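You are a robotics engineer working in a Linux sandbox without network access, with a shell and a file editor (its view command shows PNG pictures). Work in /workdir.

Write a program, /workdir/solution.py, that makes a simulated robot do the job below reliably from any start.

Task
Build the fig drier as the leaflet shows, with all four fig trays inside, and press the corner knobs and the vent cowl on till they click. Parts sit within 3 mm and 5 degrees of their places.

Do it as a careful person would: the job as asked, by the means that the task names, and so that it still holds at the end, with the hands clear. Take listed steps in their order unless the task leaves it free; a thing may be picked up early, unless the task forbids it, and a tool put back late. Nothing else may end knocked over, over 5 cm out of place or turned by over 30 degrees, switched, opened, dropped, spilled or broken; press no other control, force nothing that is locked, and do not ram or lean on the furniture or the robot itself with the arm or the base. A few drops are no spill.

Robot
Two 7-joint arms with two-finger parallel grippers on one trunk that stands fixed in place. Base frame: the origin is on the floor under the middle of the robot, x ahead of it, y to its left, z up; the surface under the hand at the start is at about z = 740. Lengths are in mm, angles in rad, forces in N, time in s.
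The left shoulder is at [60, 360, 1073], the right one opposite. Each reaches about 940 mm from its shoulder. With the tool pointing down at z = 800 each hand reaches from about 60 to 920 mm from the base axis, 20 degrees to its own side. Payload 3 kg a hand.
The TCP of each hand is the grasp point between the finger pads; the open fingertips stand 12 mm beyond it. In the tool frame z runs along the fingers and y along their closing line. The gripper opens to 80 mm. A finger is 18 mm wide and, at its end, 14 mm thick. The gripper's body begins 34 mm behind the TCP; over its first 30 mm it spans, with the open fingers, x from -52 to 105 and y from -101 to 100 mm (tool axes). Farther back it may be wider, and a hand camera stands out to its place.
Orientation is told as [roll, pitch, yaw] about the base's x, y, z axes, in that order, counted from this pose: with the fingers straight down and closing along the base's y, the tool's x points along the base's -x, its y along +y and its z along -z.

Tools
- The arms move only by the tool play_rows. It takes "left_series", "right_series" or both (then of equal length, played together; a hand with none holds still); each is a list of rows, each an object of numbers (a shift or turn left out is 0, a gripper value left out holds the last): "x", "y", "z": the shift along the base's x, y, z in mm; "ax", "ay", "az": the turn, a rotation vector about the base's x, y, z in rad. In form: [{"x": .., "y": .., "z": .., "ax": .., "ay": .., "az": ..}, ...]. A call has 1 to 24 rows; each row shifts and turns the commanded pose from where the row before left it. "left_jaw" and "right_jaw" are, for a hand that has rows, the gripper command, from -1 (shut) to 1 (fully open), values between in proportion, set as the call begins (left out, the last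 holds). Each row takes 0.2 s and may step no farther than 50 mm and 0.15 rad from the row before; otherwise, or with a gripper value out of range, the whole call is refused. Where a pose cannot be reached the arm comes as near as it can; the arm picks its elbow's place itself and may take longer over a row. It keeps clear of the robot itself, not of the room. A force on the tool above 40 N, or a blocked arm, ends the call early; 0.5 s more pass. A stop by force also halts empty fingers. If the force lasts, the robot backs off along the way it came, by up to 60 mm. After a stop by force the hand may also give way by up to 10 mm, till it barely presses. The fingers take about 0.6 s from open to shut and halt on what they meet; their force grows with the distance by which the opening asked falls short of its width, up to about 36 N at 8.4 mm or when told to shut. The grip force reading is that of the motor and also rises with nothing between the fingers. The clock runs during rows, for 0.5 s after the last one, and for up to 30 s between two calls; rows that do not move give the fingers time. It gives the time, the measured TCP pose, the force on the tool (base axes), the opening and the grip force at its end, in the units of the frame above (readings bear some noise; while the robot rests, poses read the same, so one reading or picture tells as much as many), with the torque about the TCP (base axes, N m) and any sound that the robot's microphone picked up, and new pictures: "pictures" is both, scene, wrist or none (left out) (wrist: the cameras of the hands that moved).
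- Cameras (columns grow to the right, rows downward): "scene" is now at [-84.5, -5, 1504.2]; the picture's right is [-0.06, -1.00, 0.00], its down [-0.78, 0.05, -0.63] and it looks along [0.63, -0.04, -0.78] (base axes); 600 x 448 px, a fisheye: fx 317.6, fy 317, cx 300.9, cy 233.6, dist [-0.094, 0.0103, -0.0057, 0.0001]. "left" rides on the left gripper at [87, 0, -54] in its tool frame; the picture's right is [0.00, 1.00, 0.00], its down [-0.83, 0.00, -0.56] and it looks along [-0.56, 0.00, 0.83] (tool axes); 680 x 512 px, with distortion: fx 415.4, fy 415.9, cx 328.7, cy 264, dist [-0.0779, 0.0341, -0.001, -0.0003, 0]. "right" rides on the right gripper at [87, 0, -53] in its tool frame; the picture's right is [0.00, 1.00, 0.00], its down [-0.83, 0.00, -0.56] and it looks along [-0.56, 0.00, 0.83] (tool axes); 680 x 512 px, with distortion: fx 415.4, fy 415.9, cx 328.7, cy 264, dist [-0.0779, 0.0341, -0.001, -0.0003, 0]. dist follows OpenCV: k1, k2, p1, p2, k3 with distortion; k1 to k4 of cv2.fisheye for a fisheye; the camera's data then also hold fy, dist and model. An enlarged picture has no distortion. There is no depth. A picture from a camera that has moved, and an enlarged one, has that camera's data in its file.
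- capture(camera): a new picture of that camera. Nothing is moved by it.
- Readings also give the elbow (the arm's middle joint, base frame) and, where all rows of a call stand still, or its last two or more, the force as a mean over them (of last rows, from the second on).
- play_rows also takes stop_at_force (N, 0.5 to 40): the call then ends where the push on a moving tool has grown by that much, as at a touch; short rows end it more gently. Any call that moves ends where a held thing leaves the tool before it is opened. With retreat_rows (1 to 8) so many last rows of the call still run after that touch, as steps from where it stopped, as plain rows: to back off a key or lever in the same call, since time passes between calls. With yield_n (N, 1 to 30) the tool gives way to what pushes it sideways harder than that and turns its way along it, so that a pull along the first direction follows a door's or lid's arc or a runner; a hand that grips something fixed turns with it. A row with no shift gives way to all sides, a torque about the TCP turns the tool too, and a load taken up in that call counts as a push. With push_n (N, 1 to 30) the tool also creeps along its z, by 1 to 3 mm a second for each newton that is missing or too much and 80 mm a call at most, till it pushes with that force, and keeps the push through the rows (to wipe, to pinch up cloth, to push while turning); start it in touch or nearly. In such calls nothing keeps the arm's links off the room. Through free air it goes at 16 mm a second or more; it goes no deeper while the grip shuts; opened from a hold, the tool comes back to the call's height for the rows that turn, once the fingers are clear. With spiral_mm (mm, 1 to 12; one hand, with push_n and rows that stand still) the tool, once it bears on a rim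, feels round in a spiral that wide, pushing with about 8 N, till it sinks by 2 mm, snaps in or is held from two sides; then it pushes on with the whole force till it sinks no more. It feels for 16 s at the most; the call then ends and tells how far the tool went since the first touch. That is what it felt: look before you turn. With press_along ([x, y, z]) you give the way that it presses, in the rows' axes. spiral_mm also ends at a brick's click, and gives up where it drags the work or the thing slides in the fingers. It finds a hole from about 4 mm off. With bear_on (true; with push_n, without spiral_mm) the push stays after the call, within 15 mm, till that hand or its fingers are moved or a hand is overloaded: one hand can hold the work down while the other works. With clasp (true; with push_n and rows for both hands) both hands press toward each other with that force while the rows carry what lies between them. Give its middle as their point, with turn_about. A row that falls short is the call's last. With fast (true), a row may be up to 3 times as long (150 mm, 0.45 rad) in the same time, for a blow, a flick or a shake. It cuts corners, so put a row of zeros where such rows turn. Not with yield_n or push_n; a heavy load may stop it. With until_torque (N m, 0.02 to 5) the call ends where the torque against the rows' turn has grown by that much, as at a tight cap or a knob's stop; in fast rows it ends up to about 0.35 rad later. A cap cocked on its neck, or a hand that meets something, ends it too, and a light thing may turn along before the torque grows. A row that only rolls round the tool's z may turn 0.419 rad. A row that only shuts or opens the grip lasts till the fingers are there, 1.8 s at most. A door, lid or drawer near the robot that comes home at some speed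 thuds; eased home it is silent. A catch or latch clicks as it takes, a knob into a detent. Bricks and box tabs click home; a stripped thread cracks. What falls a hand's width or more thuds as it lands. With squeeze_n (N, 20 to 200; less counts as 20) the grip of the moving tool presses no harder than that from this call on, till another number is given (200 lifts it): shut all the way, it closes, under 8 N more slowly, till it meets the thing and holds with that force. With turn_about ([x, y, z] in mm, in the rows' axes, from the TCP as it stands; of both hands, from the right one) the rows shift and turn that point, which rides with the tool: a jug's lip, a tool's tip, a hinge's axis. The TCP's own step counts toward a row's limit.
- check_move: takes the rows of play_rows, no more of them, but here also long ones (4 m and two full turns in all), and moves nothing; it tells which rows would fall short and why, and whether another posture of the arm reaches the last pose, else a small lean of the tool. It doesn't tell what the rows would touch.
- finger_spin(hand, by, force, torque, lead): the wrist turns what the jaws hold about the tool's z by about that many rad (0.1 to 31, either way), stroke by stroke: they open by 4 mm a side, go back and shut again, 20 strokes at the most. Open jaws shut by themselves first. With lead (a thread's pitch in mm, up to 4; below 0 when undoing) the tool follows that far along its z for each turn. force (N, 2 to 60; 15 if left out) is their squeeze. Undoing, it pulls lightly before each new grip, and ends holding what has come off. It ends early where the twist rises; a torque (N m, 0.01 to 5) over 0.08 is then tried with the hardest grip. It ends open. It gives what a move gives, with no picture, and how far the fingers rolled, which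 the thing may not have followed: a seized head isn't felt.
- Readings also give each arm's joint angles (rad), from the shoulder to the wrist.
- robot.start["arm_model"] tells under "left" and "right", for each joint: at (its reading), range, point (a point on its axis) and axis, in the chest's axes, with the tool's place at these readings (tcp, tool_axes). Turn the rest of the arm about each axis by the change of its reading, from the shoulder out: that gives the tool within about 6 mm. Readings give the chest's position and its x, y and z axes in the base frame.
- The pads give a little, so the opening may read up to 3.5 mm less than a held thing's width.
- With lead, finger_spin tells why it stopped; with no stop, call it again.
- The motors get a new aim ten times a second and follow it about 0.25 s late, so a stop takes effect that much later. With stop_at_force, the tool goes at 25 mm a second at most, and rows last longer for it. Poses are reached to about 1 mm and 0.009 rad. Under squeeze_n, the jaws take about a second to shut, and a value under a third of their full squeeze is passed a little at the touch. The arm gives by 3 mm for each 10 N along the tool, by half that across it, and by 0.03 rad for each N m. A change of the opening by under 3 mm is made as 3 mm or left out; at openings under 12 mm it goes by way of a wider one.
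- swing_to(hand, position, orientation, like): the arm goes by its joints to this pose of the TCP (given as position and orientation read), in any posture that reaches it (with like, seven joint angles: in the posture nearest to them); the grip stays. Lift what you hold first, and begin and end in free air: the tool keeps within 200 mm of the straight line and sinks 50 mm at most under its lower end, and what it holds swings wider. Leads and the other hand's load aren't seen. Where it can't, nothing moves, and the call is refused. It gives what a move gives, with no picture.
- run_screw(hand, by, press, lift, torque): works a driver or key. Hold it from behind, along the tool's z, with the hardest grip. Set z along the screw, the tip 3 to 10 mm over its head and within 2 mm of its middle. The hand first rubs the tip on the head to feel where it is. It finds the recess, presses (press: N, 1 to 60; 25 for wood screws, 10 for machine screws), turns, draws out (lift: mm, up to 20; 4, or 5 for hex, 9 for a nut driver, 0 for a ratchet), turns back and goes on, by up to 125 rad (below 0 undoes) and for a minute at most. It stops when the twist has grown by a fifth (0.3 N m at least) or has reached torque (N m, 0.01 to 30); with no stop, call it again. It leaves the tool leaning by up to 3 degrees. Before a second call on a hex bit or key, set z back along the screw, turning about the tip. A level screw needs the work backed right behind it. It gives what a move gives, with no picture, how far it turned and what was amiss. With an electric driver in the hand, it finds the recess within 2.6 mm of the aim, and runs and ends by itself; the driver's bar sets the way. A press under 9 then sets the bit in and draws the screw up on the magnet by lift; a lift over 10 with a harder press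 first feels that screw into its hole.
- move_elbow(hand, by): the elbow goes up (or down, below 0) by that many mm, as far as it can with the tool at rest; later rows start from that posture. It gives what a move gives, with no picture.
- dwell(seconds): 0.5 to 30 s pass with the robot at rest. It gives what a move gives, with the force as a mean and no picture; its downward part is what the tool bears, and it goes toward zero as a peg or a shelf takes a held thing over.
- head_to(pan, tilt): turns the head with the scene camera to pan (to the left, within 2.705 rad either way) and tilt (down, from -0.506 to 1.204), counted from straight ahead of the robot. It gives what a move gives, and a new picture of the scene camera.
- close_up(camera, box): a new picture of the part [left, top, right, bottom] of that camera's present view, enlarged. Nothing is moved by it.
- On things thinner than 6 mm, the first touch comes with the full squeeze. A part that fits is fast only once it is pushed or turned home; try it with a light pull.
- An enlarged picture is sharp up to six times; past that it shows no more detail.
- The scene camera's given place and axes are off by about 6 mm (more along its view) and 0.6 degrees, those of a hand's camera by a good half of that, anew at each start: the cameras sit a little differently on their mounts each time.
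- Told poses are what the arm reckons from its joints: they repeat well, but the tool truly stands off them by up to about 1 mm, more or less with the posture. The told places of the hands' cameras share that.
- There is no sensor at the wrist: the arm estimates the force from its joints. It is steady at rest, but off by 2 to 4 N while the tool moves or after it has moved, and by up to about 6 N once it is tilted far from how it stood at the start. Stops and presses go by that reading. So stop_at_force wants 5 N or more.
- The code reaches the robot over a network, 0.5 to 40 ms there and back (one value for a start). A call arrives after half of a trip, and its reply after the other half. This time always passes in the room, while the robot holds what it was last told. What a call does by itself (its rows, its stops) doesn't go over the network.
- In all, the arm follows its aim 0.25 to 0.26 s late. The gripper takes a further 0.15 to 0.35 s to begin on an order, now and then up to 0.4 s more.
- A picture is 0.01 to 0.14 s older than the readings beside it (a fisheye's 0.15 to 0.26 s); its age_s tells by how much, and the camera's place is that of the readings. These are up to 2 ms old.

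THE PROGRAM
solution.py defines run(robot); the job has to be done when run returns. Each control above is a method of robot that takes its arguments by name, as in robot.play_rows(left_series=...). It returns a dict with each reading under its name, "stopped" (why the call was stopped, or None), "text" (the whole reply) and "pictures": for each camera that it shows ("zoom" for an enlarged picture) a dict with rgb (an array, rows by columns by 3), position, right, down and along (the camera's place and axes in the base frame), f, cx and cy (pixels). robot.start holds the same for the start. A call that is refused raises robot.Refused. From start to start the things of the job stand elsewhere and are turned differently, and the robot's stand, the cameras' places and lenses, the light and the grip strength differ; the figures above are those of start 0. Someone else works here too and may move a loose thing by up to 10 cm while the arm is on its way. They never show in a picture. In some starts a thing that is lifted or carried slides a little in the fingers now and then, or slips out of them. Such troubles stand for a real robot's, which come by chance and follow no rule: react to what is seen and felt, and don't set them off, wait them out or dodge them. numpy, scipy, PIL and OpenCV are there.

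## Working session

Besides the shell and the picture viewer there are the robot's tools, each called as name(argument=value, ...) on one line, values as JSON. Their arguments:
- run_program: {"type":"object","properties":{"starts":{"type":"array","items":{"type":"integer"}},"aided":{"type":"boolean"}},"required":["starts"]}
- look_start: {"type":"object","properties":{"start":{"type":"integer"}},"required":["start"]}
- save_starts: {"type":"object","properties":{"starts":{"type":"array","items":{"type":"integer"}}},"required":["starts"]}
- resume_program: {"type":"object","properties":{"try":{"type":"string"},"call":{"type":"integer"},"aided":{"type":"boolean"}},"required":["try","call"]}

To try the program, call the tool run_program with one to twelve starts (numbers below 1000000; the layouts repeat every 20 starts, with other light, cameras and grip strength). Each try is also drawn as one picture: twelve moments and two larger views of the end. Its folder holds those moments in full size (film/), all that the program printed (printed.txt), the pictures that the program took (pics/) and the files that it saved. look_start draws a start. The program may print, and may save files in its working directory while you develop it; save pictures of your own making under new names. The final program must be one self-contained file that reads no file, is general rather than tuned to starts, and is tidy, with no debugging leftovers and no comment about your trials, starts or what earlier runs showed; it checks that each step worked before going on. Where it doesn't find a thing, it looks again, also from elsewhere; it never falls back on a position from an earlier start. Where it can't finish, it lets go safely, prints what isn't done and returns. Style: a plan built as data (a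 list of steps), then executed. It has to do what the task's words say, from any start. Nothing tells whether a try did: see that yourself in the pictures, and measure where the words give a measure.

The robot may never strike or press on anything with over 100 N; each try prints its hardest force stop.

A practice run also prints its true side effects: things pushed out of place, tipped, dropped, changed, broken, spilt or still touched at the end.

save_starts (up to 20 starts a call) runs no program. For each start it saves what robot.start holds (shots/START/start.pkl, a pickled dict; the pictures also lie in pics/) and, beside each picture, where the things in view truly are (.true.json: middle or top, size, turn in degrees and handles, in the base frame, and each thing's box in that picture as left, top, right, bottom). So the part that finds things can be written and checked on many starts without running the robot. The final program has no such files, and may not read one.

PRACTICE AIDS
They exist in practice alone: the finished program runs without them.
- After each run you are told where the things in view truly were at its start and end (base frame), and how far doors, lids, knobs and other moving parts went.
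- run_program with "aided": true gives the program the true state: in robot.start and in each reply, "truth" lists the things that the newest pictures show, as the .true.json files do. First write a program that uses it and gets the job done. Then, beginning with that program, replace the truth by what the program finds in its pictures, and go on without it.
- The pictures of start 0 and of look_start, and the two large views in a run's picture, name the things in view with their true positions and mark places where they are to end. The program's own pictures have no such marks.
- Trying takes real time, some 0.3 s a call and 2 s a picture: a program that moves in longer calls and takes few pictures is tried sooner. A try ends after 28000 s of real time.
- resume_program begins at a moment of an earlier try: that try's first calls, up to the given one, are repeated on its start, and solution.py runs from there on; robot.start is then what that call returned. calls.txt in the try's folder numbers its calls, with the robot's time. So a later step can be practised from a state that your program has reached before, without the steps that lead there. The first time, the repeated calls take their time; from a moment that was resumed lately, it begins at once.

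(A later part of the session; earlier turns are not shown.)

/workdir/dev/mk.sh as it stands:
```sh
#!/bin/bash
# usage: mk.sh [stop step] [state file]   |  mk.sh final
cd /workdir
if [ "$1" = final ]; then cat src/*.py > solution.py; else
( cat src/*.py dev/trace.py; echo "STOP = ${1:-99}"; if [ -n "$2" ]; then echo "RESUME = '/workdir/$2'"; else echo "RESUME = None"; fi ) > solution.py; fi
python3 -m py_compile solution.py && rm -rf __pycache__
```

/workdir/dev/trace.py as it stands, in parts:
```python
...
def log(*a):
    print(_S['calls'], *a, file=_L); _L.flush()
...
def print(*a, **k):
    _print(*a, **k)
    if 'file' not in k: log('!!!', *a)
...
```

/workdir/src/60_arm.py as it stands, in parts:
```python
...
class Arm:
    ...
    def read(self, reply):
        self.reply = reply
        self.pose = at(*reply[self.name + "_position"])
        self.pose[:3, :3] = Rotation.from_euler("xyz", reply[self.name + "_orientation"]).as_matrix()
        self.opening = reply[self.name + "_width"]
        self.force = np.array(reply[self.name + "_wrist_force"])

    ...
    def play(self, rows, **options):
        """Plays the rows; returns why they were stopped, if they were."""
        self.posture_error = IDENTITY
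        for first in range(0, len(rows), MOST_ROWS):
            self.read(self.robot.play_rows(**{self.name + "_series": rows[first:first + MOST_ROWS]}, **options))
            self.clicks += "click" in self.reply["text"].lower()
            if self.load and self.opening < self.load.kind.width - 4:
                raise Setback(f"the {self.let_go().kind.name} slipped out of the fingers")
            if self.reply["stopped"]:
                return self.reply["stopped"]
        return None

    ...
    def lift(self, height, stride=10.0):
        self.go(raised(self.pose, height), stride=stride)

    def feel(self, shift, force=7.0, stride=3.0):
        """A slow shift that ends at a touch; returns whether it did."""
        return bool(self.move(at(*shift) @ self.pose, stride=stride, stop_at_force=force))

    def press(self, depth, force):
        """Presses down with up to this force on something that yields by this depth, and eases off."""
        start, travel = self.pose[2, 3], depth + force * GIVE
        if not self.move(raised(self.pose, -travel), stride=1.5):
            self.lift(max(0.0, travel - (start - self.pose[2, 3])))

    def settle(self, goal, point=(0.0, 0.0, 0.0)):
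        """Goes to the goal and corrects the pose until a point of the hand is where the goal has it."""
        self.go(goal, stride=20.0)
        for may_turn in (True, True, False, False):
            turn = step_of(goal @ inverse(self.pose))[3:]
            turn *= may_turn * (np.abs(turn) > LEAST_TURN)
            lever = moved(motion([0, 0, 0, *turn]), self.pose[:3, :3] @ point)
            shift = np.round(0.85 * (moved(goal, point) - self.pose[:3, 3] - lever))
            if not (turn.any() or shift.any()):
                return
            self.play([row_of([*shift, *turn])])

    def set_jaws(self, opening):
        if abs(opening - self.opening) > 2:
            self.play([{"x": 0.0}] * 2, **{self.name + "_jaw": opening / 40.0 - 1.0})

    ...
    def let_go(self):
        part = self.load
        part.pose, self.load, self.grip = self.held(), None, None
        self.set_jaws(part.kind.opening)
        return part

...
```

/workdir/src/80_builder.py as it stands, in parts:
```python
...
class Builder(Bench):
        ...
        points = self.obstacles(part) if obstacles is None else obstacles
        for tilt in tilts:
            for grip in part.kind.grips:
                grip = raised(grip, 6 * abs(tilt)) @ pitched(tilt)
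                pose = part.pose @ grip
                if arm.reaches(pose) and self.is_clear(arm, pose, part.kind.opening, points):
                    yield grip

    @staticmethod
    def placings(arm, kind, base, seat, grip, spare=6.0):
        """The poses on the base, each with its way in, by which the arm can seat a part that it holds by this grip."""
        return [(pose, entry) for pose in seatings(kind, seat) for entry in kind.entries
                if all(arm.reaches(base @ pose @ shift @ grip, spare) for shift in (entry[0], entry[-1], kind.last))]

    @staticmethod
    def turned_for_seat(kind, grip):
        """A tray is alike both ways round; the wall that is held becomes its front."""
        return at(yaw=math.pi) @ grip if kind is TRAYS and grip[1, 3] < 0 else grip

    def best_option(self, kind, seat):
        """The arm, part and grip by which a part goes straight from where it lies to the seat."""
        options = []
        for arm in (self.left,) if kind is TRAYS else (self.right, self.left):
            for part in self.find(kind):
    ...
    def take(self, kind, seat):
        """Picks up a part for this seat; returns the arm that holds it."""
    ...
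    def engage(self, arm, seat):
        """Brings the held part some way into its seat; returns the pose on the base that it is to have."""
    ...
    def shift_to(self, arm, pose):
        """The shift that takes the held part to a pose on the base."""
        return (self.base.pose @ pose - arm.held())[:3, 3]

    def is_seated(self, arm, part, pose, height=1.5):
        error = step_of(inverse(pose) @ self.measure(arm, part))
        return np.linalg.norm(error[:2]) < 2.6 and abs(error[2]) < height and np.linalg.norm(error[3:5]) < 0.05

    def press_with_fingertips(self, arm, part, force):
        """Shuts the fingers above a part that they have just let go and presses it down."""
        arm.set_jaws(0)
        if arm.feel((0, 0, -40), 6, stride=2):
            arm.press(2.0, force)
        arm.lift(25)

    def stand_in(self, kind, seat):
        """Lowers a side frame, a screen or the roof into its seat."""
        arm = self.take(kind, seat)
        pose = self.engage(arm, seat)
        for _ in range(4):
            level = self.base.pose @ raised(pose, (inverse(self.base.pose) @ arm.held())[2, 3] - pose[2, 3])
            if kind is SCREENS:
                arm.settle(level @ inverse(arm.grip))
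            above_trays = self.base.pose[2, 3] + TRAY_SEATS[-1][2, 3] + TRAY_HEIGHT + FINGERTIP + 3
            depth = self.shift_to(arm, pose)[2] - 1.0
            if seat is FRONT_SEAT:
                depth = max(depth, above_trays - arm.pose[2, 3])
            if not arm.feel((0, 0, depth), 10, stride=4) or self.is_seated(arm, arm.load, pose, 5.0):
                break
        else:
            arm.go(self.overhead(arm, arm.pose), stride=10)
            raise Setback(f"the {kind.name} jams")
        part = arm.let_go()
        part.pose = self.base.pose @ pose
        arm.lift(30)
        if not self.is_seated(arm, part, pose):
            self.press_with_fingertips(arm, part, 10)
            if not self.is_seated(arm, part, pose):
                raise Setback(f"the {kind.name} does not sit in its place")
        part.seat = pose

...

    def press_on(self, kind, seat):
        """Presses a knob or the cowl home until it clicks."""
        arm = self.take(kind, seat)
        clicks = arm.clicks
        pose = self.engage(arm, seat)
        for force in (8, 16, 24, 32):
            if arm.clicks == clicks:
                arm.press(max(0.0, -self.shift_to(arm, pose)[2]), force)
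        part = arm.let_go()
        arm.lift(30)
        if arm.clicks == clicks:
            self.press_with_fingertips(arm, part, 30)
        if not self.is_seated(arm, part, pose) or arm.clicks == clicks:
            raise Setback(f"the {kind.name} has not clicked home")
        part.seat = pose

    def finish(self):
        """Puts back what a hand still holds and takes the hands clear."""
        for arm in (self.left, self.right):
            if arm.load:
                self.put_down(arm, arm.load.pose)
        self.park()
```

```bash
cd /workdir && cat src/90_plan.py dev/trace.py dev/lg.sh dev/mt.py; ls dev runs
```

```text
# ---------------------------------------------------------------- the plan

TRIES = 4
PLAN = [
    ("find the parts", Builder.survey),
    ("calibrate the right hand's camera", Builder.calibrate, "right", ROOFS),
    ("calibrate the left hand's camera", Builder.calibrate, "left", TRAYS),
    ("take stock of the parts", Builder.take_stock),
    ("draw the base within reach", Builder.site_base),
    *((f"peg side frame {number} into the base", Builder.stand_in, FRAMES, seat)
      for number, seat in enumerate(FRAME_SEATS, 1)),
    ("slide the back screen down", Builder.stand_in, SCREENS, BACK_SEAT),
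    *((f"slide fig tray {number} in", Builder.slide_in, seat) for number, seat in enumerate(TRAY_SEATS, 1)),
    ("slide the front screen down", Builder.stand_in, SCREENS, FRONT_SEAT),
    ("set the roof on the pegs", Builder.stand_in, ROOFS, ROOF_SEAT),
    *((f"press corner knob {number} on", Builder.press_on, KNOBS, seat) for number, seat in enumerate(KNOB_SEATS, 1)),
    ("press the vent cowl in", Builder.press_on, COWLS, COWL_SEAT),
    ("take the hands clear", Builder.finish),
]


def carry_out(builder, name, action, *arguments):
    """Tries a step a few times; returns whether it was done."""
    for _ in range(TRIES):
        try:
            action(builder, *arguments)
            return True
        except (Setback, builder.robot.Refused) as trouble:
            print(f"{name}: {trouble}")
    return False


def run(robot):
    builder = Builder(robot)
    for number, step in enumerate(PLAN):
        if not carry_out(builder, *step):
            print("Not done: " + "; ".join(name for name, *_ in PLAN[number:]))
            return
    print("The fig drier is built.")


# ======================= development tracer (never part of the final program)
import pickle, os, sys, traceback, time as _time
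np.set_printoptions(precision=2, suppress=True, linewidth=200)
_L = open('log.txt', 'w')
_S = dict(calls=0, pics=0, truth={}, last=None, builder=None)
def log(*a):
    print(_S['calls'], *a, file=_L); _L.flush()
def six(T):
    s = step_of(T); return np.r_[s[:3], np.degrees(s[3:])]
def who(n=2, k=2):
    f = sys._getframe(n); out = []
    while f and len(out) < k:
        if f.f_code.co_name not in ('play', 'move', 'call', '<lambda>', 'wrapped_', '<listcomp>', 'fit', '_fit', '<genexpr>', 'go', 'lift'): out.append(f.f_code.co_name)
        f = f.f_back
    return '<'.join(out)
class Spy:
    def __init__(s, r): s.r = r; s.start = r.start; s.Refused = r.Refused
    def __getattr__(s, name):
        def call(**k):
            r = getattr(s.r, name)(**k); _S['calls'] += 1
            if r.get('truth'): _S['last'] = r['truth']
            if name == 'close_up': _S.setdefault('shots', []).append({k: v for k, v in r['pictures']['zoom'].items() if k != 'rgb'})
            if name == 'play_rows':
                h = 'left' if 'left_series' in k else 'right'; rows = k[h + '_series']
                d = np.array([sum(q.get(c, 0) for q in rows) for c in 'xyz'])
                extra = [l for l in r['text'].split('\n') if l.split(':')[0] not in r or 'sound' in l.lower() or 'click' in l.lower()]
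                log(who(), h[0], f"t{r['clock']}", len(rows), np.round(d, 1), '->', r[h + '_position'], r[h + '_orientation'], 'F', r[h + '_wrist_force'], 'w', r[h + '_width'], ('STOP ' + r['stopped'].replace('the force on the tool changed by as much as was asked', 'touch')[:90]) if r['stopped'] else '', extra or '')
            return r
        return call
def draw(sights, poses, tag):
    ims = {}
    for (view, shape, blockers), pose in zip(sights, poses):
        im = ims.setdefault(id(view), np.ascontiguousarray(np.asarray(view.picture['rgb'], np.uint8)[..., ::-1])); t = Trace(view, shape, pose, blockers, 0.6)
        for p, a in zip(t.pixels, t.agreement()): cv2.circle(im, tuple(np.round(p * 8).astype(int)), 7, (0, 255, 0) if a > .3 else (255, 0, 255), -1, cv2.LINE_AA, 3)
    for i, im in enumerate(ims.values()): cv2.imwrite(f"o{_S['calls']:04d}_{tag}{i}.jpg", im[::-1, ::-1] if im.shape[1] == 680 else im, [cv2.IMWRITE_JPEG_QUALITY, 85])
_adjust, _fit0 = adjust, fit
def name_of(shape): return next((k for k, v in globals().items() if v is shape and k.isupper()), 'DRIER')
def near_truth(shape, pose):
    n = {'BASE': 'drier base', 'DRIER': 'drier base', 'ROOF': 'drier roof', 'TRAY': 'fig tray', 'KNOB': 'corner knob', 'COWL': 'vent cowl', 'FRAME': 'side frame', 'SCREEN': 'fly screen'}.get(name_of(shape))
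    T = [t for t in _S['last'] or [] if t['name'] == n]
    if not T: return ''
    c = moved(pose, (6.5, 0, 0)) if n == 'side frame' else pose[:3, 3]
    t = min(T, key=lambda t: np.linalg.norm(c - (*t['centre'][:2], t['foot_top_z'][0])))
    return f"true {t['centre'][:2]} z{t['foot_top_z'][0]} yaw{t['yaw']} tilt{t['tilt']}"
def _fit(views, shape, guess, spread, blockers=(), reaches=COARSE, starts=(None,)):
    pose, q = _fit0(views, shape, guess, spread, blockers, reaches, starts)
    w = who(1, 2)
    if 'survey' not in w or q > 9:
        log('  fit', w, name_of(shape), f'q={q:.2f}', six(pose), 'd', six(inverse(guess) @ pose), near_truth(shape, pose))
        if len(views) == 1 and 'calibrate' not in w: draw([(views[0], shape, blockers)], [pose], name_of(shape))
    return pose, q
def adjust_(sights, place, spread, reaches=COARSE, start=None):
    u, tr = _adjust(sights, place, spread, reaches, start)
    if sys._getframe(1).f_code.co_name not in ('fit', '<listcomp>'):
        k = 1 if len(sights) > 1 else 0; P = place(u); U = u.reshape(-1, 6) * [1, 1, 1, 57.3, 57.3, 57.3]
        fmt = lambda v: '[' + ' '.join(f'{x:.1f}' for x in v) + ']'
        log('  adj', who(3, 1), name_of(sights[k][1]), 'q', ' '.join(f'{agreement_of([t]):.2f}' for t in tr), *map(fmt, U), 'at', fmt(six(P[k])), *(['rel', fmt(six(inverse(P[0]) @ P[1]))] if k else []), near_truth(sights[k][1], P[k]))
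        draw(sights, P, 'm_' + name_of(sights[k][1]))
    return u, tr
fit, adjust = _fit, adjust_
_KINDS = {k.name: k for k in (*ON_TABLE, FRAMES, SCREENS)}
def plain(x, memo):
    if isinstance(x, Kind): return ('kind', x.name)
    if isinstance(x, Part): return ('part', id(x), {k: plain(v, memo) for k, v in vars(x).items()})
    if isinstance(x, list): return [plain(v, memo) for v in x]
    return x
def live(x, memo):
    if isinstance(x, tuple) and x and isinstance(x[0], str) and x[0] == 'kind': return _KINDS[x[1]]
    if isinstance(x, tuple) and x and isinstance(x[0], str) and x[0] == 'part': return memo.setdefault(x[1], Part(**{k: live(v, memo) for k, v in x[2].items()}))
    if isinstance(x, list): return [live(v, memo) for v in x]
    return x
def state_of(b, number):
    st = dict(number=number, calls=_S['calls'], b={k: plain(v, {}) for k, v in vars(b).items() if k not in ('robot', 'left', 'right')})
    for h in ('left', 'right'):
        a = getattr(b, h); st[h] = {k: plain(v, {}) for k, v in vars(a).items() if k not in ('robot', 'reply', 'lens')}; st[h + 'pic'] = {**a.lens.picture, 'rgb': None}; st[h + 'reply'] = {k: v for k, v in a.reply.items() if k != 'pictures'}
    return st
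def dump(b, number): pickle.dump(state_of(b, number), open(f'state{number:02d}.pkl', 'wb'))
_measure = Bench.measure
def measure(self, arm, part):
    st = pickle.loads(pickle.dumps(state_of(self, 0))); st.update(arm=arm.name, part=self.parts.index(part)); _S['shots'] = st['shots'] = []
    try: return _measure(self, arm, part)
    finally: st['truth'] = _S['last']; pickle.dump(st, open('measures.pkl', 'ab')); _S['shots'] = []
Bench.measure = measure
def restore(robot, path):
    st = pickle.load(open(path, 'rb')) if isinstance(path, str) else path; memo = {}
    for h in ('left', 'right'): st[h + 'pic']['rgb'] = np.zeros((512, 680, 3), np.uint8)
    robot.start = {**st['leftreply'], 'pictures': {h: st[h + 'pic'] for h in ('left', 'right')}}
    b = Builder(robot); vars(b).update({k: live(v, memo) for k, v in st['b'].items()})
    for h in ('left', 'right'): vars(getattr(b, h)).update({k: live(v, memo) for k, v in st[h].items()})
    _S['calls'] = st['calls']; return b, st['number']
_print = print
def print(*a, **k):
    _print(*a, **k)
    if 'file' not in k: log('!!!', *a)
def run(robot):
    robot = Spy(robot); t0 = _time.time()
    builder, first = restore(robot, RESUME) if RESUME else (Builder(robot), 0)
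    try:
        for number, step in list(enumerate(PLAN))[first:]:
            dump(builder, number); log('=====', number, step[0], f'{_time.time() - t0:.0f}s')
            if number >= STOP: break
            ok = carry_out(builder, *step)
            if number in (0, 3):
                for p in builder.parts: log('   part', p.kind.name, six(p.pose)[[0, 1, 2, 5]], near_truth(p.kind.shape, p.pose))
                log('   mounts', six(builder.left.mount_error), six(builder.right.mount_error), six(builder.head_error))
            if not ok:
                print('FAILED at', number, step[0]); break
        else: print('built')
    except Exception:
        print(traceback.format_exc()[-900:])
#!/bin/bash
# lg.sh run from to [grep]
sed -n "/===== $2 /,/===== $3 /p" /workdir/runs/$1*/log.txt | grep -E "${4:-.}" | sed -E 's/\] F \[/ F[/; s/, / /g; s/ +/ /g; s/ t[0-9.]+ / /' | cut -c1-${W:-230}
import sys,glob,cv2,numpy as np
# mt.py run cols scale n1 n2 ... (overlay numbers, or pN for raw picture N, or fN for film frame)
run=glob.glob('/workdir/runs/'+sys.argv[1]+'*')[0];cols=int(sys.argv[2]);sc=float(sys.argv[3]);ims=[]
for a in sys.argv[4:]:
    fs=sorted(glob.glob(f'{run}/pics/{int(a[1:]):03d}_*.png') if a[0]=='p' else glob.glob(f'{run}/film/{int(a[1:]):02d}*.png') if a[0]=='f' else glob.glob(f'{run}/o{int(a):04d}_*.jpg'))
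    for f in fs:
        im=cv2.imread(f)
        if a[0]=='p' and im.shape[1]==680: im=im[::-1,::-1]
        im=cv2.resize(im,(680,512)).copy();cv2.putText(im,f.split('/')[-1],(4,16),0,.55,(255,255,0),2);ims.append(im)
while len(ims)%cols: ims.append(0*ims[0])
cv2.imwrite('/workdir/pics/m.png',cv2.resize(np.vstack([np.hstack(ims[i:i+cols]) for i in range(0,len(ims),cols)]),None,fx=sc,fy=sc,interpolation=cv2.INTER_AREA))
dev:
base0.py
c1.py
cal.pkl
exp.py
f1.py
layouts.py
lg.sh
m1.py
m2.py
m3.py
meas.py
mk.sh
mont.py
mt.py
o1.py
o2.py
o3.py
off.py
trace.py

runs:
002_start1
003_start0
004_start0
005_start0
006_start0
007_start0
007_start1
007_start10
007_start12
007_start17
007_start9
008_start10
009_start0
010_start0
011_start0
012_start0
013_start0
```

```bash
cd /workdir && dev/lg.sh 013 14 16 | head -80; ls runs/013_start0 | head -50; head -c 1500 runs/013_start0/calls.txt | tail -c 600; tail -30 runs/013_start0/calls.txt | cut -c1-200
```

```text
calls.txt
film
film.png
pics
printed.txt
solution.py
 95.7 s play_rows
49 95.7 s close_up
50 101.0 s play_rows
51 102.3 s play_rows
52 102.4 s close_up
53 110.3 s play_rows
54 110.4 s close_up
55 115.7 s play_rows
56 115.8 s close_up
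57 123.6 s play_rows
58 123.6 s close_up
59 124.6 s play_rows
60 126.7 s play_rows
61 126.7 s close_up
62 127.4 s play_rows
63 128.2 s play_rows
64 128.9 s play_rows
65 129.6 s play_rows
66 131.1 s play_rows
67 131.8 s play_rows
68 132.6 s play_rows
69 133.3 s play_rows
70 134.0 s play_rows
71 135.8 s play_rows
72 136.9 s play_rows
73 136.9 s close_up
74 141.5 s play_rows
75 141.5 s close_up
76 142.5 s play_rows
77 390 527.9 s close_up
391 528.7 s play_rows
392 530.2 s play_rows
393 531.5 s play_rows
394 532.6 s play_rows
395 536.9 s play_rows
396 537.0 s close_up
397 537.0 s close_up
398 538.9 s play_rows
399 540.6 s play_rows
400 540.6 s close_up
401 540.6 s close_up
402 541.5 s play_rows
403 542.5 s play_rows
404 543.4 s play_rows
405 544.3 s play_rows
406 545.2 s play_rows
407 546.1 s play_rows
408 547.1 s play_rows
409 548.0 s play_rows
410 548.9 s play_rows
411 549.8 s play_rows
412 550.7 s play_rows
413 551.9 s play_rows
414 553.0 s play_rows
415 554.1 s play_rows
416 554.8 s play_rows
417 555.5 s play_rows
418 556.2 s play_rows
419 557.0 s play_rowssed: can't read /workdir/runs/013*/log.txt: No such file or directory
```

```bash
cd /workdir && cat runs/013_start0/printed.txt | cut -c1-220; tail -40 runs/013_start0/solution.py; dev/lg.sh 012 14 16 | head -60
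```

```text
-2.0 [754.1, 12.8, 925.3] [-0.9, 0.9, 2.6] 36.0 [] [(921.0, [911.0, 931.0])]
-2.0 [754.2, 12.9, 924.0] [0.0, 1.6, 2.5] 36.0 [] [(920.0, [910.0, 930.0])]
-2.0 [754.5, 13.0, 923.5] [0.6, 1.2, 5.7] 35.8 [] [(919.0, [909.0, 930.0])]
-2.0 [754.5, 13.3, 923.2] [0.8, 0.7, 8.1] 36.0 [] [(919.0, [909.0, 930.0])]
-2.0 [754.8, 13.3, 923.2] [0.5, 0.7, 9.8] 36.3 [] [(919.0, [909.0, 930.0])]
-2.0 [754.9, 13.4, 923.1] [0.4, 0.4, 13.0] 35.8 [] [(919.0, [909.0, 929.0])]
-2.0 [754.8, 13.3, 922.7] [-1.9, -0.5, 17.8] 35.9 ['heard: snap'] [(919.0, [909.0, 929.0])]
-2.0 [755.2, 13.2, 922.2] [-0.6, -0.4, 17.2] 36.1 [] [(918.0, [908.0, 928.0])]
-2.0 [755.7, 13.2, 922.0] [-0.5, -1.0, 19.5] 36.2 [] [(918.0, [908.0, 928.0])]
-2.0 [756.3, 13.3, 922.1] [-2.1, -1.4, 21.5] 36.2 [] [(918.0, [908.0, 928.0])]
-2.0 [756.3, 13.2, 921.0] [-1.3, -1.7, 24.4] 36.2 [] [(918.0, [908.0, 928.0])]
6.0 [755.2, 13.3, 921.0] [0.4, 1.4, 14.7] 36.0 [] [(918.0, [908.0, 928.0])]
6.0 [754.7, 13.1, 920.8] [1.3, 0.2, 6.3] 36.1 [] [(918.0, [908.0, 928.0])]
6.0 [754.1, 12.8, 921.5] [1.2, 0.2, -2.9] 36.1 [] [(919.0, [909.0, 929.0])]
2.0 [754.5, 12.7, 923.6] [-1.8, -0.9, -3.8] 35.8 [] [(921.0, [911.0, 931.0])]
2.0 [754.6, 12.4, 926.1] [-1.1, -1.0, -4.8] 36.3 [] [(923.0, [913.0, 934.0])]
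2.0 [754.3, 12.5, 927.7] [-1.5, -0.8, -5.3] 36.1 [] [(925.0, [915.0, 935.0])]
2.0 [754.7, 12.5, 930.3] [-2.6, 0.6, -3.8] 35.8 [] [(927.0, [917.0, 938.0])]
def run(robot):
    std=set(robot.start)
    def st(dz,n=1,**k):
        r=robot.play_rows(right_series=[{'z':dz}]*n,**k)
        t=[(q['centre'][2],q['foot_top_z']) for q in r.get('truth',[]) if 'knob' in q['name'] and q['centre'][2]>800]
        print(dz*n,r['right_position'],r['right_wrist_force'],r['right_grasp_force'],[l for l in r['text'].split('\n') if not l.startswith(('left_','right_','chest','head','clock','right joints'))],t)
    for i in range(11): st(-1.,2)
    for i in range(3): st(2.,3)
    for i in range(4): st(2.,1)
385 ===== 14 press corner knob 1 on 155s
386 travel<visit r 17 [-108.8 -361.7 17.5] -> [570.6 -425.5 975.5] [-0.004 0.003 -0.265 F[-0.6 1.3 2.0] w 59.5 
387 fit candidates<visit KNOB q=0.51 [ 628.13 -440. 739.82 -0.01 0. 165.56] d [ 0.55 -0.41 -0.25 -0. 0.01 0. ] true [628.0 -442.0] z740.0 yaw-95.0 tilt0
387 fit candidates<visit KNOB q=0.21 [ 506.57 -530.32 740.05 0. 0. 97.85] d [ 1.18 -2.88 -0.01 0. -0. 0. ] true [580.0 -500.0] z740.0 yaw2.0 tilt0
387 fit candidates<visit KNOB q=0.17 [ 502.59 -557.47 740.08 0. 0. 96.57] d [-0.38 1.34 0.02 0. -0. -0. ] true [580.0 -500.0] z740.0 yaw2.0 tilt0
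388 set_jaws<pick r 2 [0. 0. 0.] -> [570.6 -425.6 975.5] [-0.004 0.003 -0.264 F[-0.4 1.4 1.8] w 41.6 
389 pick<take r 7 [ 57.5 -14.4 -185.7] -> [628.0 -439.5 789.9] [0.005 -0.003 -0.262 F[-1.9 1.5 2.2] w 41.6 
390 fit sight<pick KNOB q=0.72 [ 628.79 -440.44 738.94 0. -0. 105.08] d [-0.59 -0.53 -0.87 -0. -0. 0. ] true [628.0 -442.0] z740.0 yaw-95.0 tilt0
391 settle<pick r 1 [ 0.8 -0.9 -14. ] -> [628.9 -440.7 776.0] [0.003 0.003 -0.262 F[-2.1 1.5 1.3] w 41.6 
392 feel<pick r 5 [ 0. 0. -22.] -> [628.8 -440.5 753.8] [0.003 0.003 -0.262 F[-1.0 -0.4 0.9] w 41.6 
393 set_jaws<pick r 2 [0. 0. 0.] -> [628.8 -440.5 753.8] [-0.004 0.002 -0.26 F[-1.7 0.4 4.3] w 21.1 
394 pick<take r 3 [ 0. 0. 30.] -> [628.4 -441.0 784.8] [-0.006 0.002 -0.26 F[-0.5 0.4 1.0] w 21.1 
395 travel<line_up r 18 [127.1 455.1 190.3] -> [755.8 14.8 974.3] [0.004 0.0 0.375 F[-1.4 0.6 2.0] w 21.1 
397 adj measure KNOB q 0.75 0.66 0.70 0.73 [-0.9 0.2 -1.1 0.0 0.0 0.3] [0.7 1.0 0.3 0.0 0.3 -0.0] [1.2 -0.5 0.1 0.0 -0.0 -0.2] at [756.0 16.0 959.6 0.5 0.0 141.5] rel [85.8 69.3 220.1 0.5 -0.2 134.7] true [756.0 15.0] z960.0 yaw-5
398 settle<engage r 2 [ -1.7 -1.5 -39.2] -> [754.1 12.8 935.3] [-0.002 -0.007 0.382 F[-0.9 2.1 1.2] w 21.1 
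399 engage<press_on r 6 [-0. -0. -8.] -> [754.2 13.0 927.6] [-0.002 -0.007 0.382 F[-1.1 -0.2 2.3] w 21.1 
401 adj measure KNOB q 0.96 0.57 0.70 0.00 [0.1 0.1 0.1 0.0 -0.1 0.0] [-0.5 0.1 0.5 0.0 0.2 0.0] [-0.2 -0.2 -0.1 -0.0 -0.0 -0.1] at [754.0 14.0 913.4 0.0 0.2 141.9] rel [83.8 67.6 173.7 0.1 0.1 135.1] true [754.0 13.0] z914.0 yaw-
402 press<press_on r 6 [ 0. 0. -8.4] -> [754.3 13.0 923.3] [-0.002 -0.011 0.383 F[1.1 0.9 8.1] w 21.1 
403 press<press_on r 1 [0. 0. 4.1] -> [753.8 13.0 923.4] [-0.002 -0.007 0.383 F[0.2 1.5 3.0] w 21.1 
404 press<press_on r 5 [ 0. 0. -6.6] -> [754.8 13.1 923.2] [-0.002 -0.012 0.382 F[-1.1 0.9 11.1] w 21.1 
405 press<press_on r 1 [0. 0. 6.4] -> [753.9 13.0 923.4] [-0.002 -0.007 0.384 F[-1.6 1.3 3.0] w 21.1 
406 press<press_on r 6 [ 0. 0. -9.] -> [755.2 13.5 923.1] [0.0 -0.016 0.382 F[-2.0 1.9 13.9] w 21.1 
407 press<press_on r 1 [0. 0. 8.7] -> [753.8 12.6 923.4] [-0.002 -0.007 0.384 F[-0.7 0.4 3.2] w 21.1 
408 press<press_on r 8 [ 0. 0. -11.4] -> [755.5 13.1 922.1] [0.0 -0.014 0.382 F[-1.2 -1.6 16.4] w 21.1 
409 press<press_on r 2 [ 0. 0. 10.1] -> [754.6 13.0 922.2] [-0.002 -0.011 0.382 F[1.6 0.6 2.8] w 21.1 
410 set_jaws<let_go r 2 [0. 0. 0.] -> [754.4 13.0 921.3] [0.002 -0.002 0.382 F[-0.7 1.2 0.8] w 41.9 
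411 press_on<carry_out r 3 [ 0. 0. 30.] -> [754.0 12.5 951.7] [0.002 -0.002 0.382 F[-2.1 2.7 1.3] w 41.9 
412 set_jaws<press_with_fingertips r 2 [0. 0. 0.] -> [753.9 12.6 951.6] [0.002 -0.002 0.382 F[0.0 2.7 2.8] w 0.0 
413 feel<press_with_fingertips r 20 [ 0. 0. -40.] -> [755.0 12.6 941.1] [0.002 -0.002 0.382 F[-0.3 1.0 2.9] w 0.0 STOP stopped in row 9 (right hand): touch; the commanded pose now lies on the row's line as fa 
414 press<press_with_fingertips r 8 [ 0. 0. -11.] -> [755.4 12.7 940.9] [0.002 -0.011 0.383 F[-2.8 -1.6 18.1] w 0.0 
415 press<press_with_fingertips r 2 [ 0. 0. 10.8] -> [754.2 12.3 941.3] [0.0 -0.004 0.382 F[1.2 0.8 4.9] w 0.0 
416 press_with_fingertips<press_on r 3 [ 0. 0. 25.] -> [754.0 12.9 965.1] [0.002 -0.002 0.382 F[-1.6 2.0 1.4] w 0.0 
418 adj measure KNOB q 1.00 0.55 0.72 0.66 [0.1 -0.1 0.1 0.0 0.1 -0.0] [-0.8 -0.2 -0.9 0.2 0.2 0.0] [-0.1 -0.1 -0.3 -0.0 0.0 0.0] at [755.1 13.7 907.1 -0.4 0.3 141.9] rel [84.6 67.3 167.4 -0.4 0.2 135.1] true [755.0 13.0] z908.0 y
418 !!! press corner knob 1 on: the corner knob has not clicked home
419 withdraw<travel r 13 [-235.2 -327.4 247.4] -> [518.8 -314.6 1212.0] [-0.009 -0.457 1.002 F[0.1 2.3 1.4] w 0.0 
420 travel<visit l 11 [ 176.3 -178.6 -242.1] -> [695.2 7.1 976.2] [0.002 0.0 0.112 F[-0.8 0.4 -1.1] w 80.0 
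421 fit sight<visit KNOB q=0.75 [756.04 13.71 908.69 -0.96 0.52 141.88] d [-0.72 -0.53 1.59 -0.02 0.46 0. ] true [755.0 13.0] z908.0 yaw-58.0 tilt0
422 set_jaws<pick l 2 [0. 0. 0.] -> [695.2 7.2 976.2] [0.002 0.0 0.112 F[-0.8 0.4 -1.1] w 41.9 
423 pick<take l 3 [ 60.7 6.7 -17.5] -> [756.9 14.4 959.6] [-0.016 -0.007 0.126 F[-0.7 -0.4 0.5] w 41.9 
424 fit sight<pick KNOB q=0.76 [754.97 14.11 909.29 0.19 0.07 141.88] d [ 1.08 0.34 0.62 -0.04 -0.94 -0. ] true [755.0 13.0] z908.0 yaw-58.0 tilt0
425 settle<pick l 1 [ -1.9 -0.3 -13.3] -> [754.3 13.4 945.6] [0.004 -0.002 0.117 F[-0.8 -0.4 -0.8] w 41.9 
426 settle<pick l 1 [1. 1. 1.] -> [755.0 14.8 946.7] [0.004 -0.002 0.117 F[0.4 -0.4 -1.1] w 41.9 
427 settle<pick l 1 [ 0. -1. 0.] -> [755.0 13.8 946.5] [0.004 -0.002 0.117 F[-0.5 0.3 -2.2] w 41.9 
428 feel<pick l 5 [ 0. 0. -22.] -> [755.6 14.1 924.9] [0.004 -0.002 0.117 F[-0.1 -0.6 -0.6] w 41.9 
429 set_jaws<pick l 2 [0. 0. 0.] -> [755.6 13.3 925.1] [0.005 -0.002 0.117 F[-0.2 -3.2 -0.8] w 20.5 
430 pick<take l 3 [ 0. 0. 30.] -> [755.1 13.5 955.4] [0.007 -0.002 0.117 F[0.5 -0.7 -3.9] w 20.5 
431 travel<line_up l 6 [-0.6 0.9 -7.8] -> [756.1 14.9 951.4] [-0.002 0.002 -0.405 F[1.5 1.5 3.6] w 20.8 
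433 adj measure KNOB q 0.30 0.48 0.30 0.00 [-0.8 0.8 -0.6 -0.3 -0.4 -0.8] [0.6 0.5 -1.5 0.0 0.0 0.0] [2.4 -0.6 -1.5 -0.1 -0.1 0.1] at [756.8 15.1 934.9 0.1 0.2 111.8] rel [87.6 67.7 195.6 0.8 0.0 105.8] true [757.0 15.0] z932.0 ya
434 fit find_drier<measure DRIER q=0.42 [680.63 -56.25 739.84 -0.04 -0.21 4.45] d [-0.27 1.07 -0. 0.03 -0.26 0.54] true [684.0 -60.0] z740.0 yaw3.0 tilt0
434 fit find_drier<measure DRIER q=0.38 [685.04 -47.36 740. -0.19 -0.05 4.5 ] d [-0.07 -2.06 0.16 -0.11 -0.1 0.59] true [684.0 -60.0] z740.0 yaw3.0 tilt0
434 fit find_drier<measure DRIER q=0.33 [673.75 -47.73 739.47 -0.19 -0.19 9.64] d [ 0.37 -2.52 -0.38 -0.13 -0.23 -0.01] true [684.0 -60.0] z740.0 yaw3.0 tilt0
434 fit find_drier<measure DRIER q=0.31 [693.2 -57.25 739.63 -0.08 -0.02 -1.89] d [ 0.24 0.07 -0.21 0. -0.07 -0.07] true [684.0 -60.0] z740.0 yaw3.0 tilt0
434 fit find_drier<measure DRIER q=0.33 [670.07 -59.62 739.06 -0.12 -0.1 8.5 ] d [ 1.3 1.54 -0.78 -0.05 -0.15 1.72] true [684.0 -60.0] z740.0 yaw3.0 tilt0
434 fit find_drier<measure DRIER q=0.35 [692.47 -42.31 740.03 -0.13 0.04 15.63] d [-0.74 -0.84 0.2 -0.04 0. 0.26] true [684.0 -60.0] z740.0 yaw3.0 tilt0
434 adj measure KNOB q 0.27 0.48 0.36 0.00 [0.5 -1.1 0.1 -0.1 -0.3 0.0] [0.6 0.5 -1.5 0.0 0.0 0.0] [0.3 1.3 0.3 0.1 -0.1 -0.1] at [756.8 15.1 934.9 0.1 0.2 111.8] rel [82.6 65.6 194.5 0.7 0.3 107.3] true [757.0 15.0] z932.0 yaw-84
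434 adj measure KNOB q 0.29 0.35 0.37 0.00 [2.0 -2.0 -0.2 -0.1 -0.3 -0.2] [-1.0 -0.9 -4.2 -0.0 0.5 0.0] [-0.9 2.3 0.3 0.1 -0.1 0.1] at [754.6 14.5 932.2 0.6 0.3 111.8] rel [78.6 66.6 192.1 1.2 0.5 107.6] true [757.0 15.0] z932.0 y
434 adj measure KNOB q 0.28 0.31 0.37 0.00 [1.4 -1.8 -0.1 -0.2 -0.3 -0.1] [0.4 -0.8 0.5 -0.0 0.9 0.0] [-0.3 2.1 0.2 0.1 -0.1 -0.0] at [755.9 14.0 936.9 1.1 0.4 111.8] rel [80.6 65.4 196.8 1.7 0.5 107.4] true [757.0 15.0] z932.0 ya
434 adj measure KNOB q 0.32 0.48 0.37 0.00 [2.1 -2.0 -0.3 -0.1 -0.3 -0.2] [0.8 0.6 -1.6 -0.0 0.1 -0.0] [-0.8 2.4 0.3 0.1 -0.1 0.1] at [757.0 15.1 934.8 0.2 0.2 111.8] rel [80.9 67.0 194.8 0.8 0.3 107.6] true [757.0 15.0] z932.0 ya
434 adj measure KNOB q 0.29 0.35 0.37 0.00 [2.0 -2.0 -0.4 -0.1 -0.3 -0.2] [1.0 0.8 4.5 0.0 0.9 -0.0] [-0.7 2.5 0.2 0.1 -0.1 0.1] at [757.1 15.3 940.9 1.1 0.3 111.8] rel [81.3 67.1 200.9 1.7 0.5 107.6] true [757.0 15.0] z932.0 yaw-
434 adj measure KNOB q 0.32 0.35 0.37 0.00 [2.3 -2.1 -0.3 0.0 -0.3 -0.3] [-1.2 -0.5 -4.3 0.0 -0.3 0.0] [-1.1 2.6 0.4 0.0 -0.1 0.1] at [754.8 14.9 932.1 -0.3 0.1 111.8] rel [78.5 67.6 192.0 0.2 0.4 107.6] true [757.0 15.0] z932.0 y
```

```bash
cd /workdir && python3 - <<'EOF'
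import re
p='src/60_arm.py'; s=open(p).read()
s=s.replace('''            self.clicks += "click" in self.reply["text"].lower()
''','''            self.clicks += any(sound in str(self.reply.get("heard")) for sound in ("snap", "click"))
''')
old=s[s.index('    def press(self, depth, force):'):s.index('    def settle(self')]
s=s.replace(old,'''    def press(self, force, height=25.0):
        """Presses down step by step, up to this force or a click, and rises clear again."""
        clicks, rest, travel = self.clicks, self.force[2], 0.0
        while self.clicks == clicks and self.force[2] - rest < force and travel < 1.5 * force:
            travel += 3.0
            if self.play([{"z": -1.0}] * 3):
                break
        self.lift(travel + height)

''')
open(p,'w').write(s)
p='src/80_builder.py'; s=open(p).read()
old=s[s.index('    def press_with_fingertips('):s.index('    def stand_in(self')]
s=s.replace(old,'''    @staticmethod
    def press_with_fingertips(arm, force):
        """Shuts the fingers above a part that they have just let go and presses it down."""
        arm.set_jaws(0)
        arm.feel((0, 0, -40), 6, stride=2)
        arm.press(force)

''')
s=s.replace('self.press_with_fingertips(arm, part, 10)','self.press_with_fingertips(arm, 8)')
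old=s[s.index('    def press_on(self'):s.index('    def finish(self')]
s=s.replace(old,'''    def press_on(self, kind, seat):
        """Sets a knob or the cowl on its seat and presses it home until it clicks."""
        arm = self.take(kind, seat)
        clicks = arm.clicks
        pose = self.engage(arm, seat)
        arm.feel((0, 0, self.shift_to(arm, pose)[2] + 1.0), 6, stride=1.5)
        part = arm.let_go()
        arm.lift(30)
        for force in (26, 30):
            if arm.clicks == clicks:
                self.press_with_fingertips(arm, force)
        part.seat = pose
        if not self.is_seated(arm, part, pose) or arm.clicks == clicks:
            print(f"the {kind.name} has not clicked home")

''')
open(p,'w').write(s)
p='dev/trace.py'; s=open(p).read()
s=s.replace("""extra = [l for l in r['text'].split('\\n') if l.split(':')[0] not in r or 'sound' in l.lower() or 'click' in l.lower()]""","""extra = [l for l in r['text'].split('\\n') if l.split(':')[0] not in r] + ([('HEARD', r['heard'])] if r.get('heard') else [])""")
s=s.replace("""            if name == 'close_up': _S""","""            if name != 'play_rows' and r.get('heard'): log(name, 'HEARD', r['heard'])
            if name == 'close_up': _S""")
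open(p,'w').write(s)
EOF
grep -n HEARD dev/trace.py | cut -c1-120; dev/mk.sh 99 runs/012_start0/state14.pkl
```

```text
24:            if name != 'play_rows' and r.get('heard'): log(name, 'HEARD', r['heard'])
29:                extra = [l for l in r['text'].split('\n') if l.split(':')[0] not in r] + ([('HEARD', r['heard'])] if 
```

resume_program(try="012_start0", call=385, aided=true)

```text
start 0: the program ran to its end; ended at 778 s after 154 calls; force stops 0; side effects: none; picture: runs/014_start0/film.png
truly, at the start (base frame, mm): drier base middle [759.0, -65.0, 749.0], turned 7.0 degrees; side frame middle [835.0, -236.0, 835.0], turned 90.0 degrees; side frame middle [835.0, -384.0, 835.0], turned -90.0 degrees; fly screen middle [835.0, -280.0, 815.0], turned 0.0 degrees; fly screen middle [835.0, -330.0, 815.0], turned 0.0 degrees; fig tray middle [616.0, 154.0, 749.0], turned -85.0 degrees; fig tray middle [615.0, 377.0, 749.0], turned 173.0 degrees; fig tray middle [798.0, 152.0, 749.0], turned 106.0 degrees; fig tray middle [828.0, 343.0, 749.0], turned -160.0 degrees; drier roof middle [623.0, -284.0, 752.0], turned -89.0 degrees; corner knob middle [552.0, -106.0, 750.0], turned -34.0 degrees; corner knob middle [921.0, -467.0, 750.0], turned 43.0 degrees; corner knob middle [580.0, -500.0, 750.0], turned 2.0 degrees; corner knob middle [827.0, -459.0, 750.0], turned 3.0 degrees; vent cowl middle [624.0, -561.0, 758.0], turned 54.0 degrees
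truly, at the end (base frame, mm): drier base middle [680.0, -65.0, 749.0], turned 7.0 degrees; side frame middle [603.0, -73.0, 831.0], turned -174.0 degrees; side frame middle [757.0, -55.0, 831.0], turned 7.0 degrees; fly screen middle [687.0, -131.0, 828.0], turned 7.0 degrees; fig tray middle [681.0, -64.0, 783.0], turned 6.0 degrees; fig tray middle [678.0, -63.0, 847.0], turned -174.0 degrees; fig tray middle [679.0, -64.0, 879.0], turned 6.0 degrees; fig tray middle [681.0, -64.0, 815.0], turned -173.0 degrees; drier roof middle [680.0, -64.0, 912.0], turned 7.0 degrees; corner knob middle [604.0, -141.0, 918.0], turned 54.0 degrees; corner knob middle [589.0, -6.0, 918.0], turned 59.0 degrees; vent cowl middle [624.0, -561.0, 758.0], turned 54.0 degrees
press corner knob 4 on: the corner knob is not seen at the drier
press corner knob 4 on: no corner knob was found
press corner knob 4 on: no corner knob was found
press corner knob 4 on: no corner knob was found
FAILED at 17 press corner knob 4 on
```

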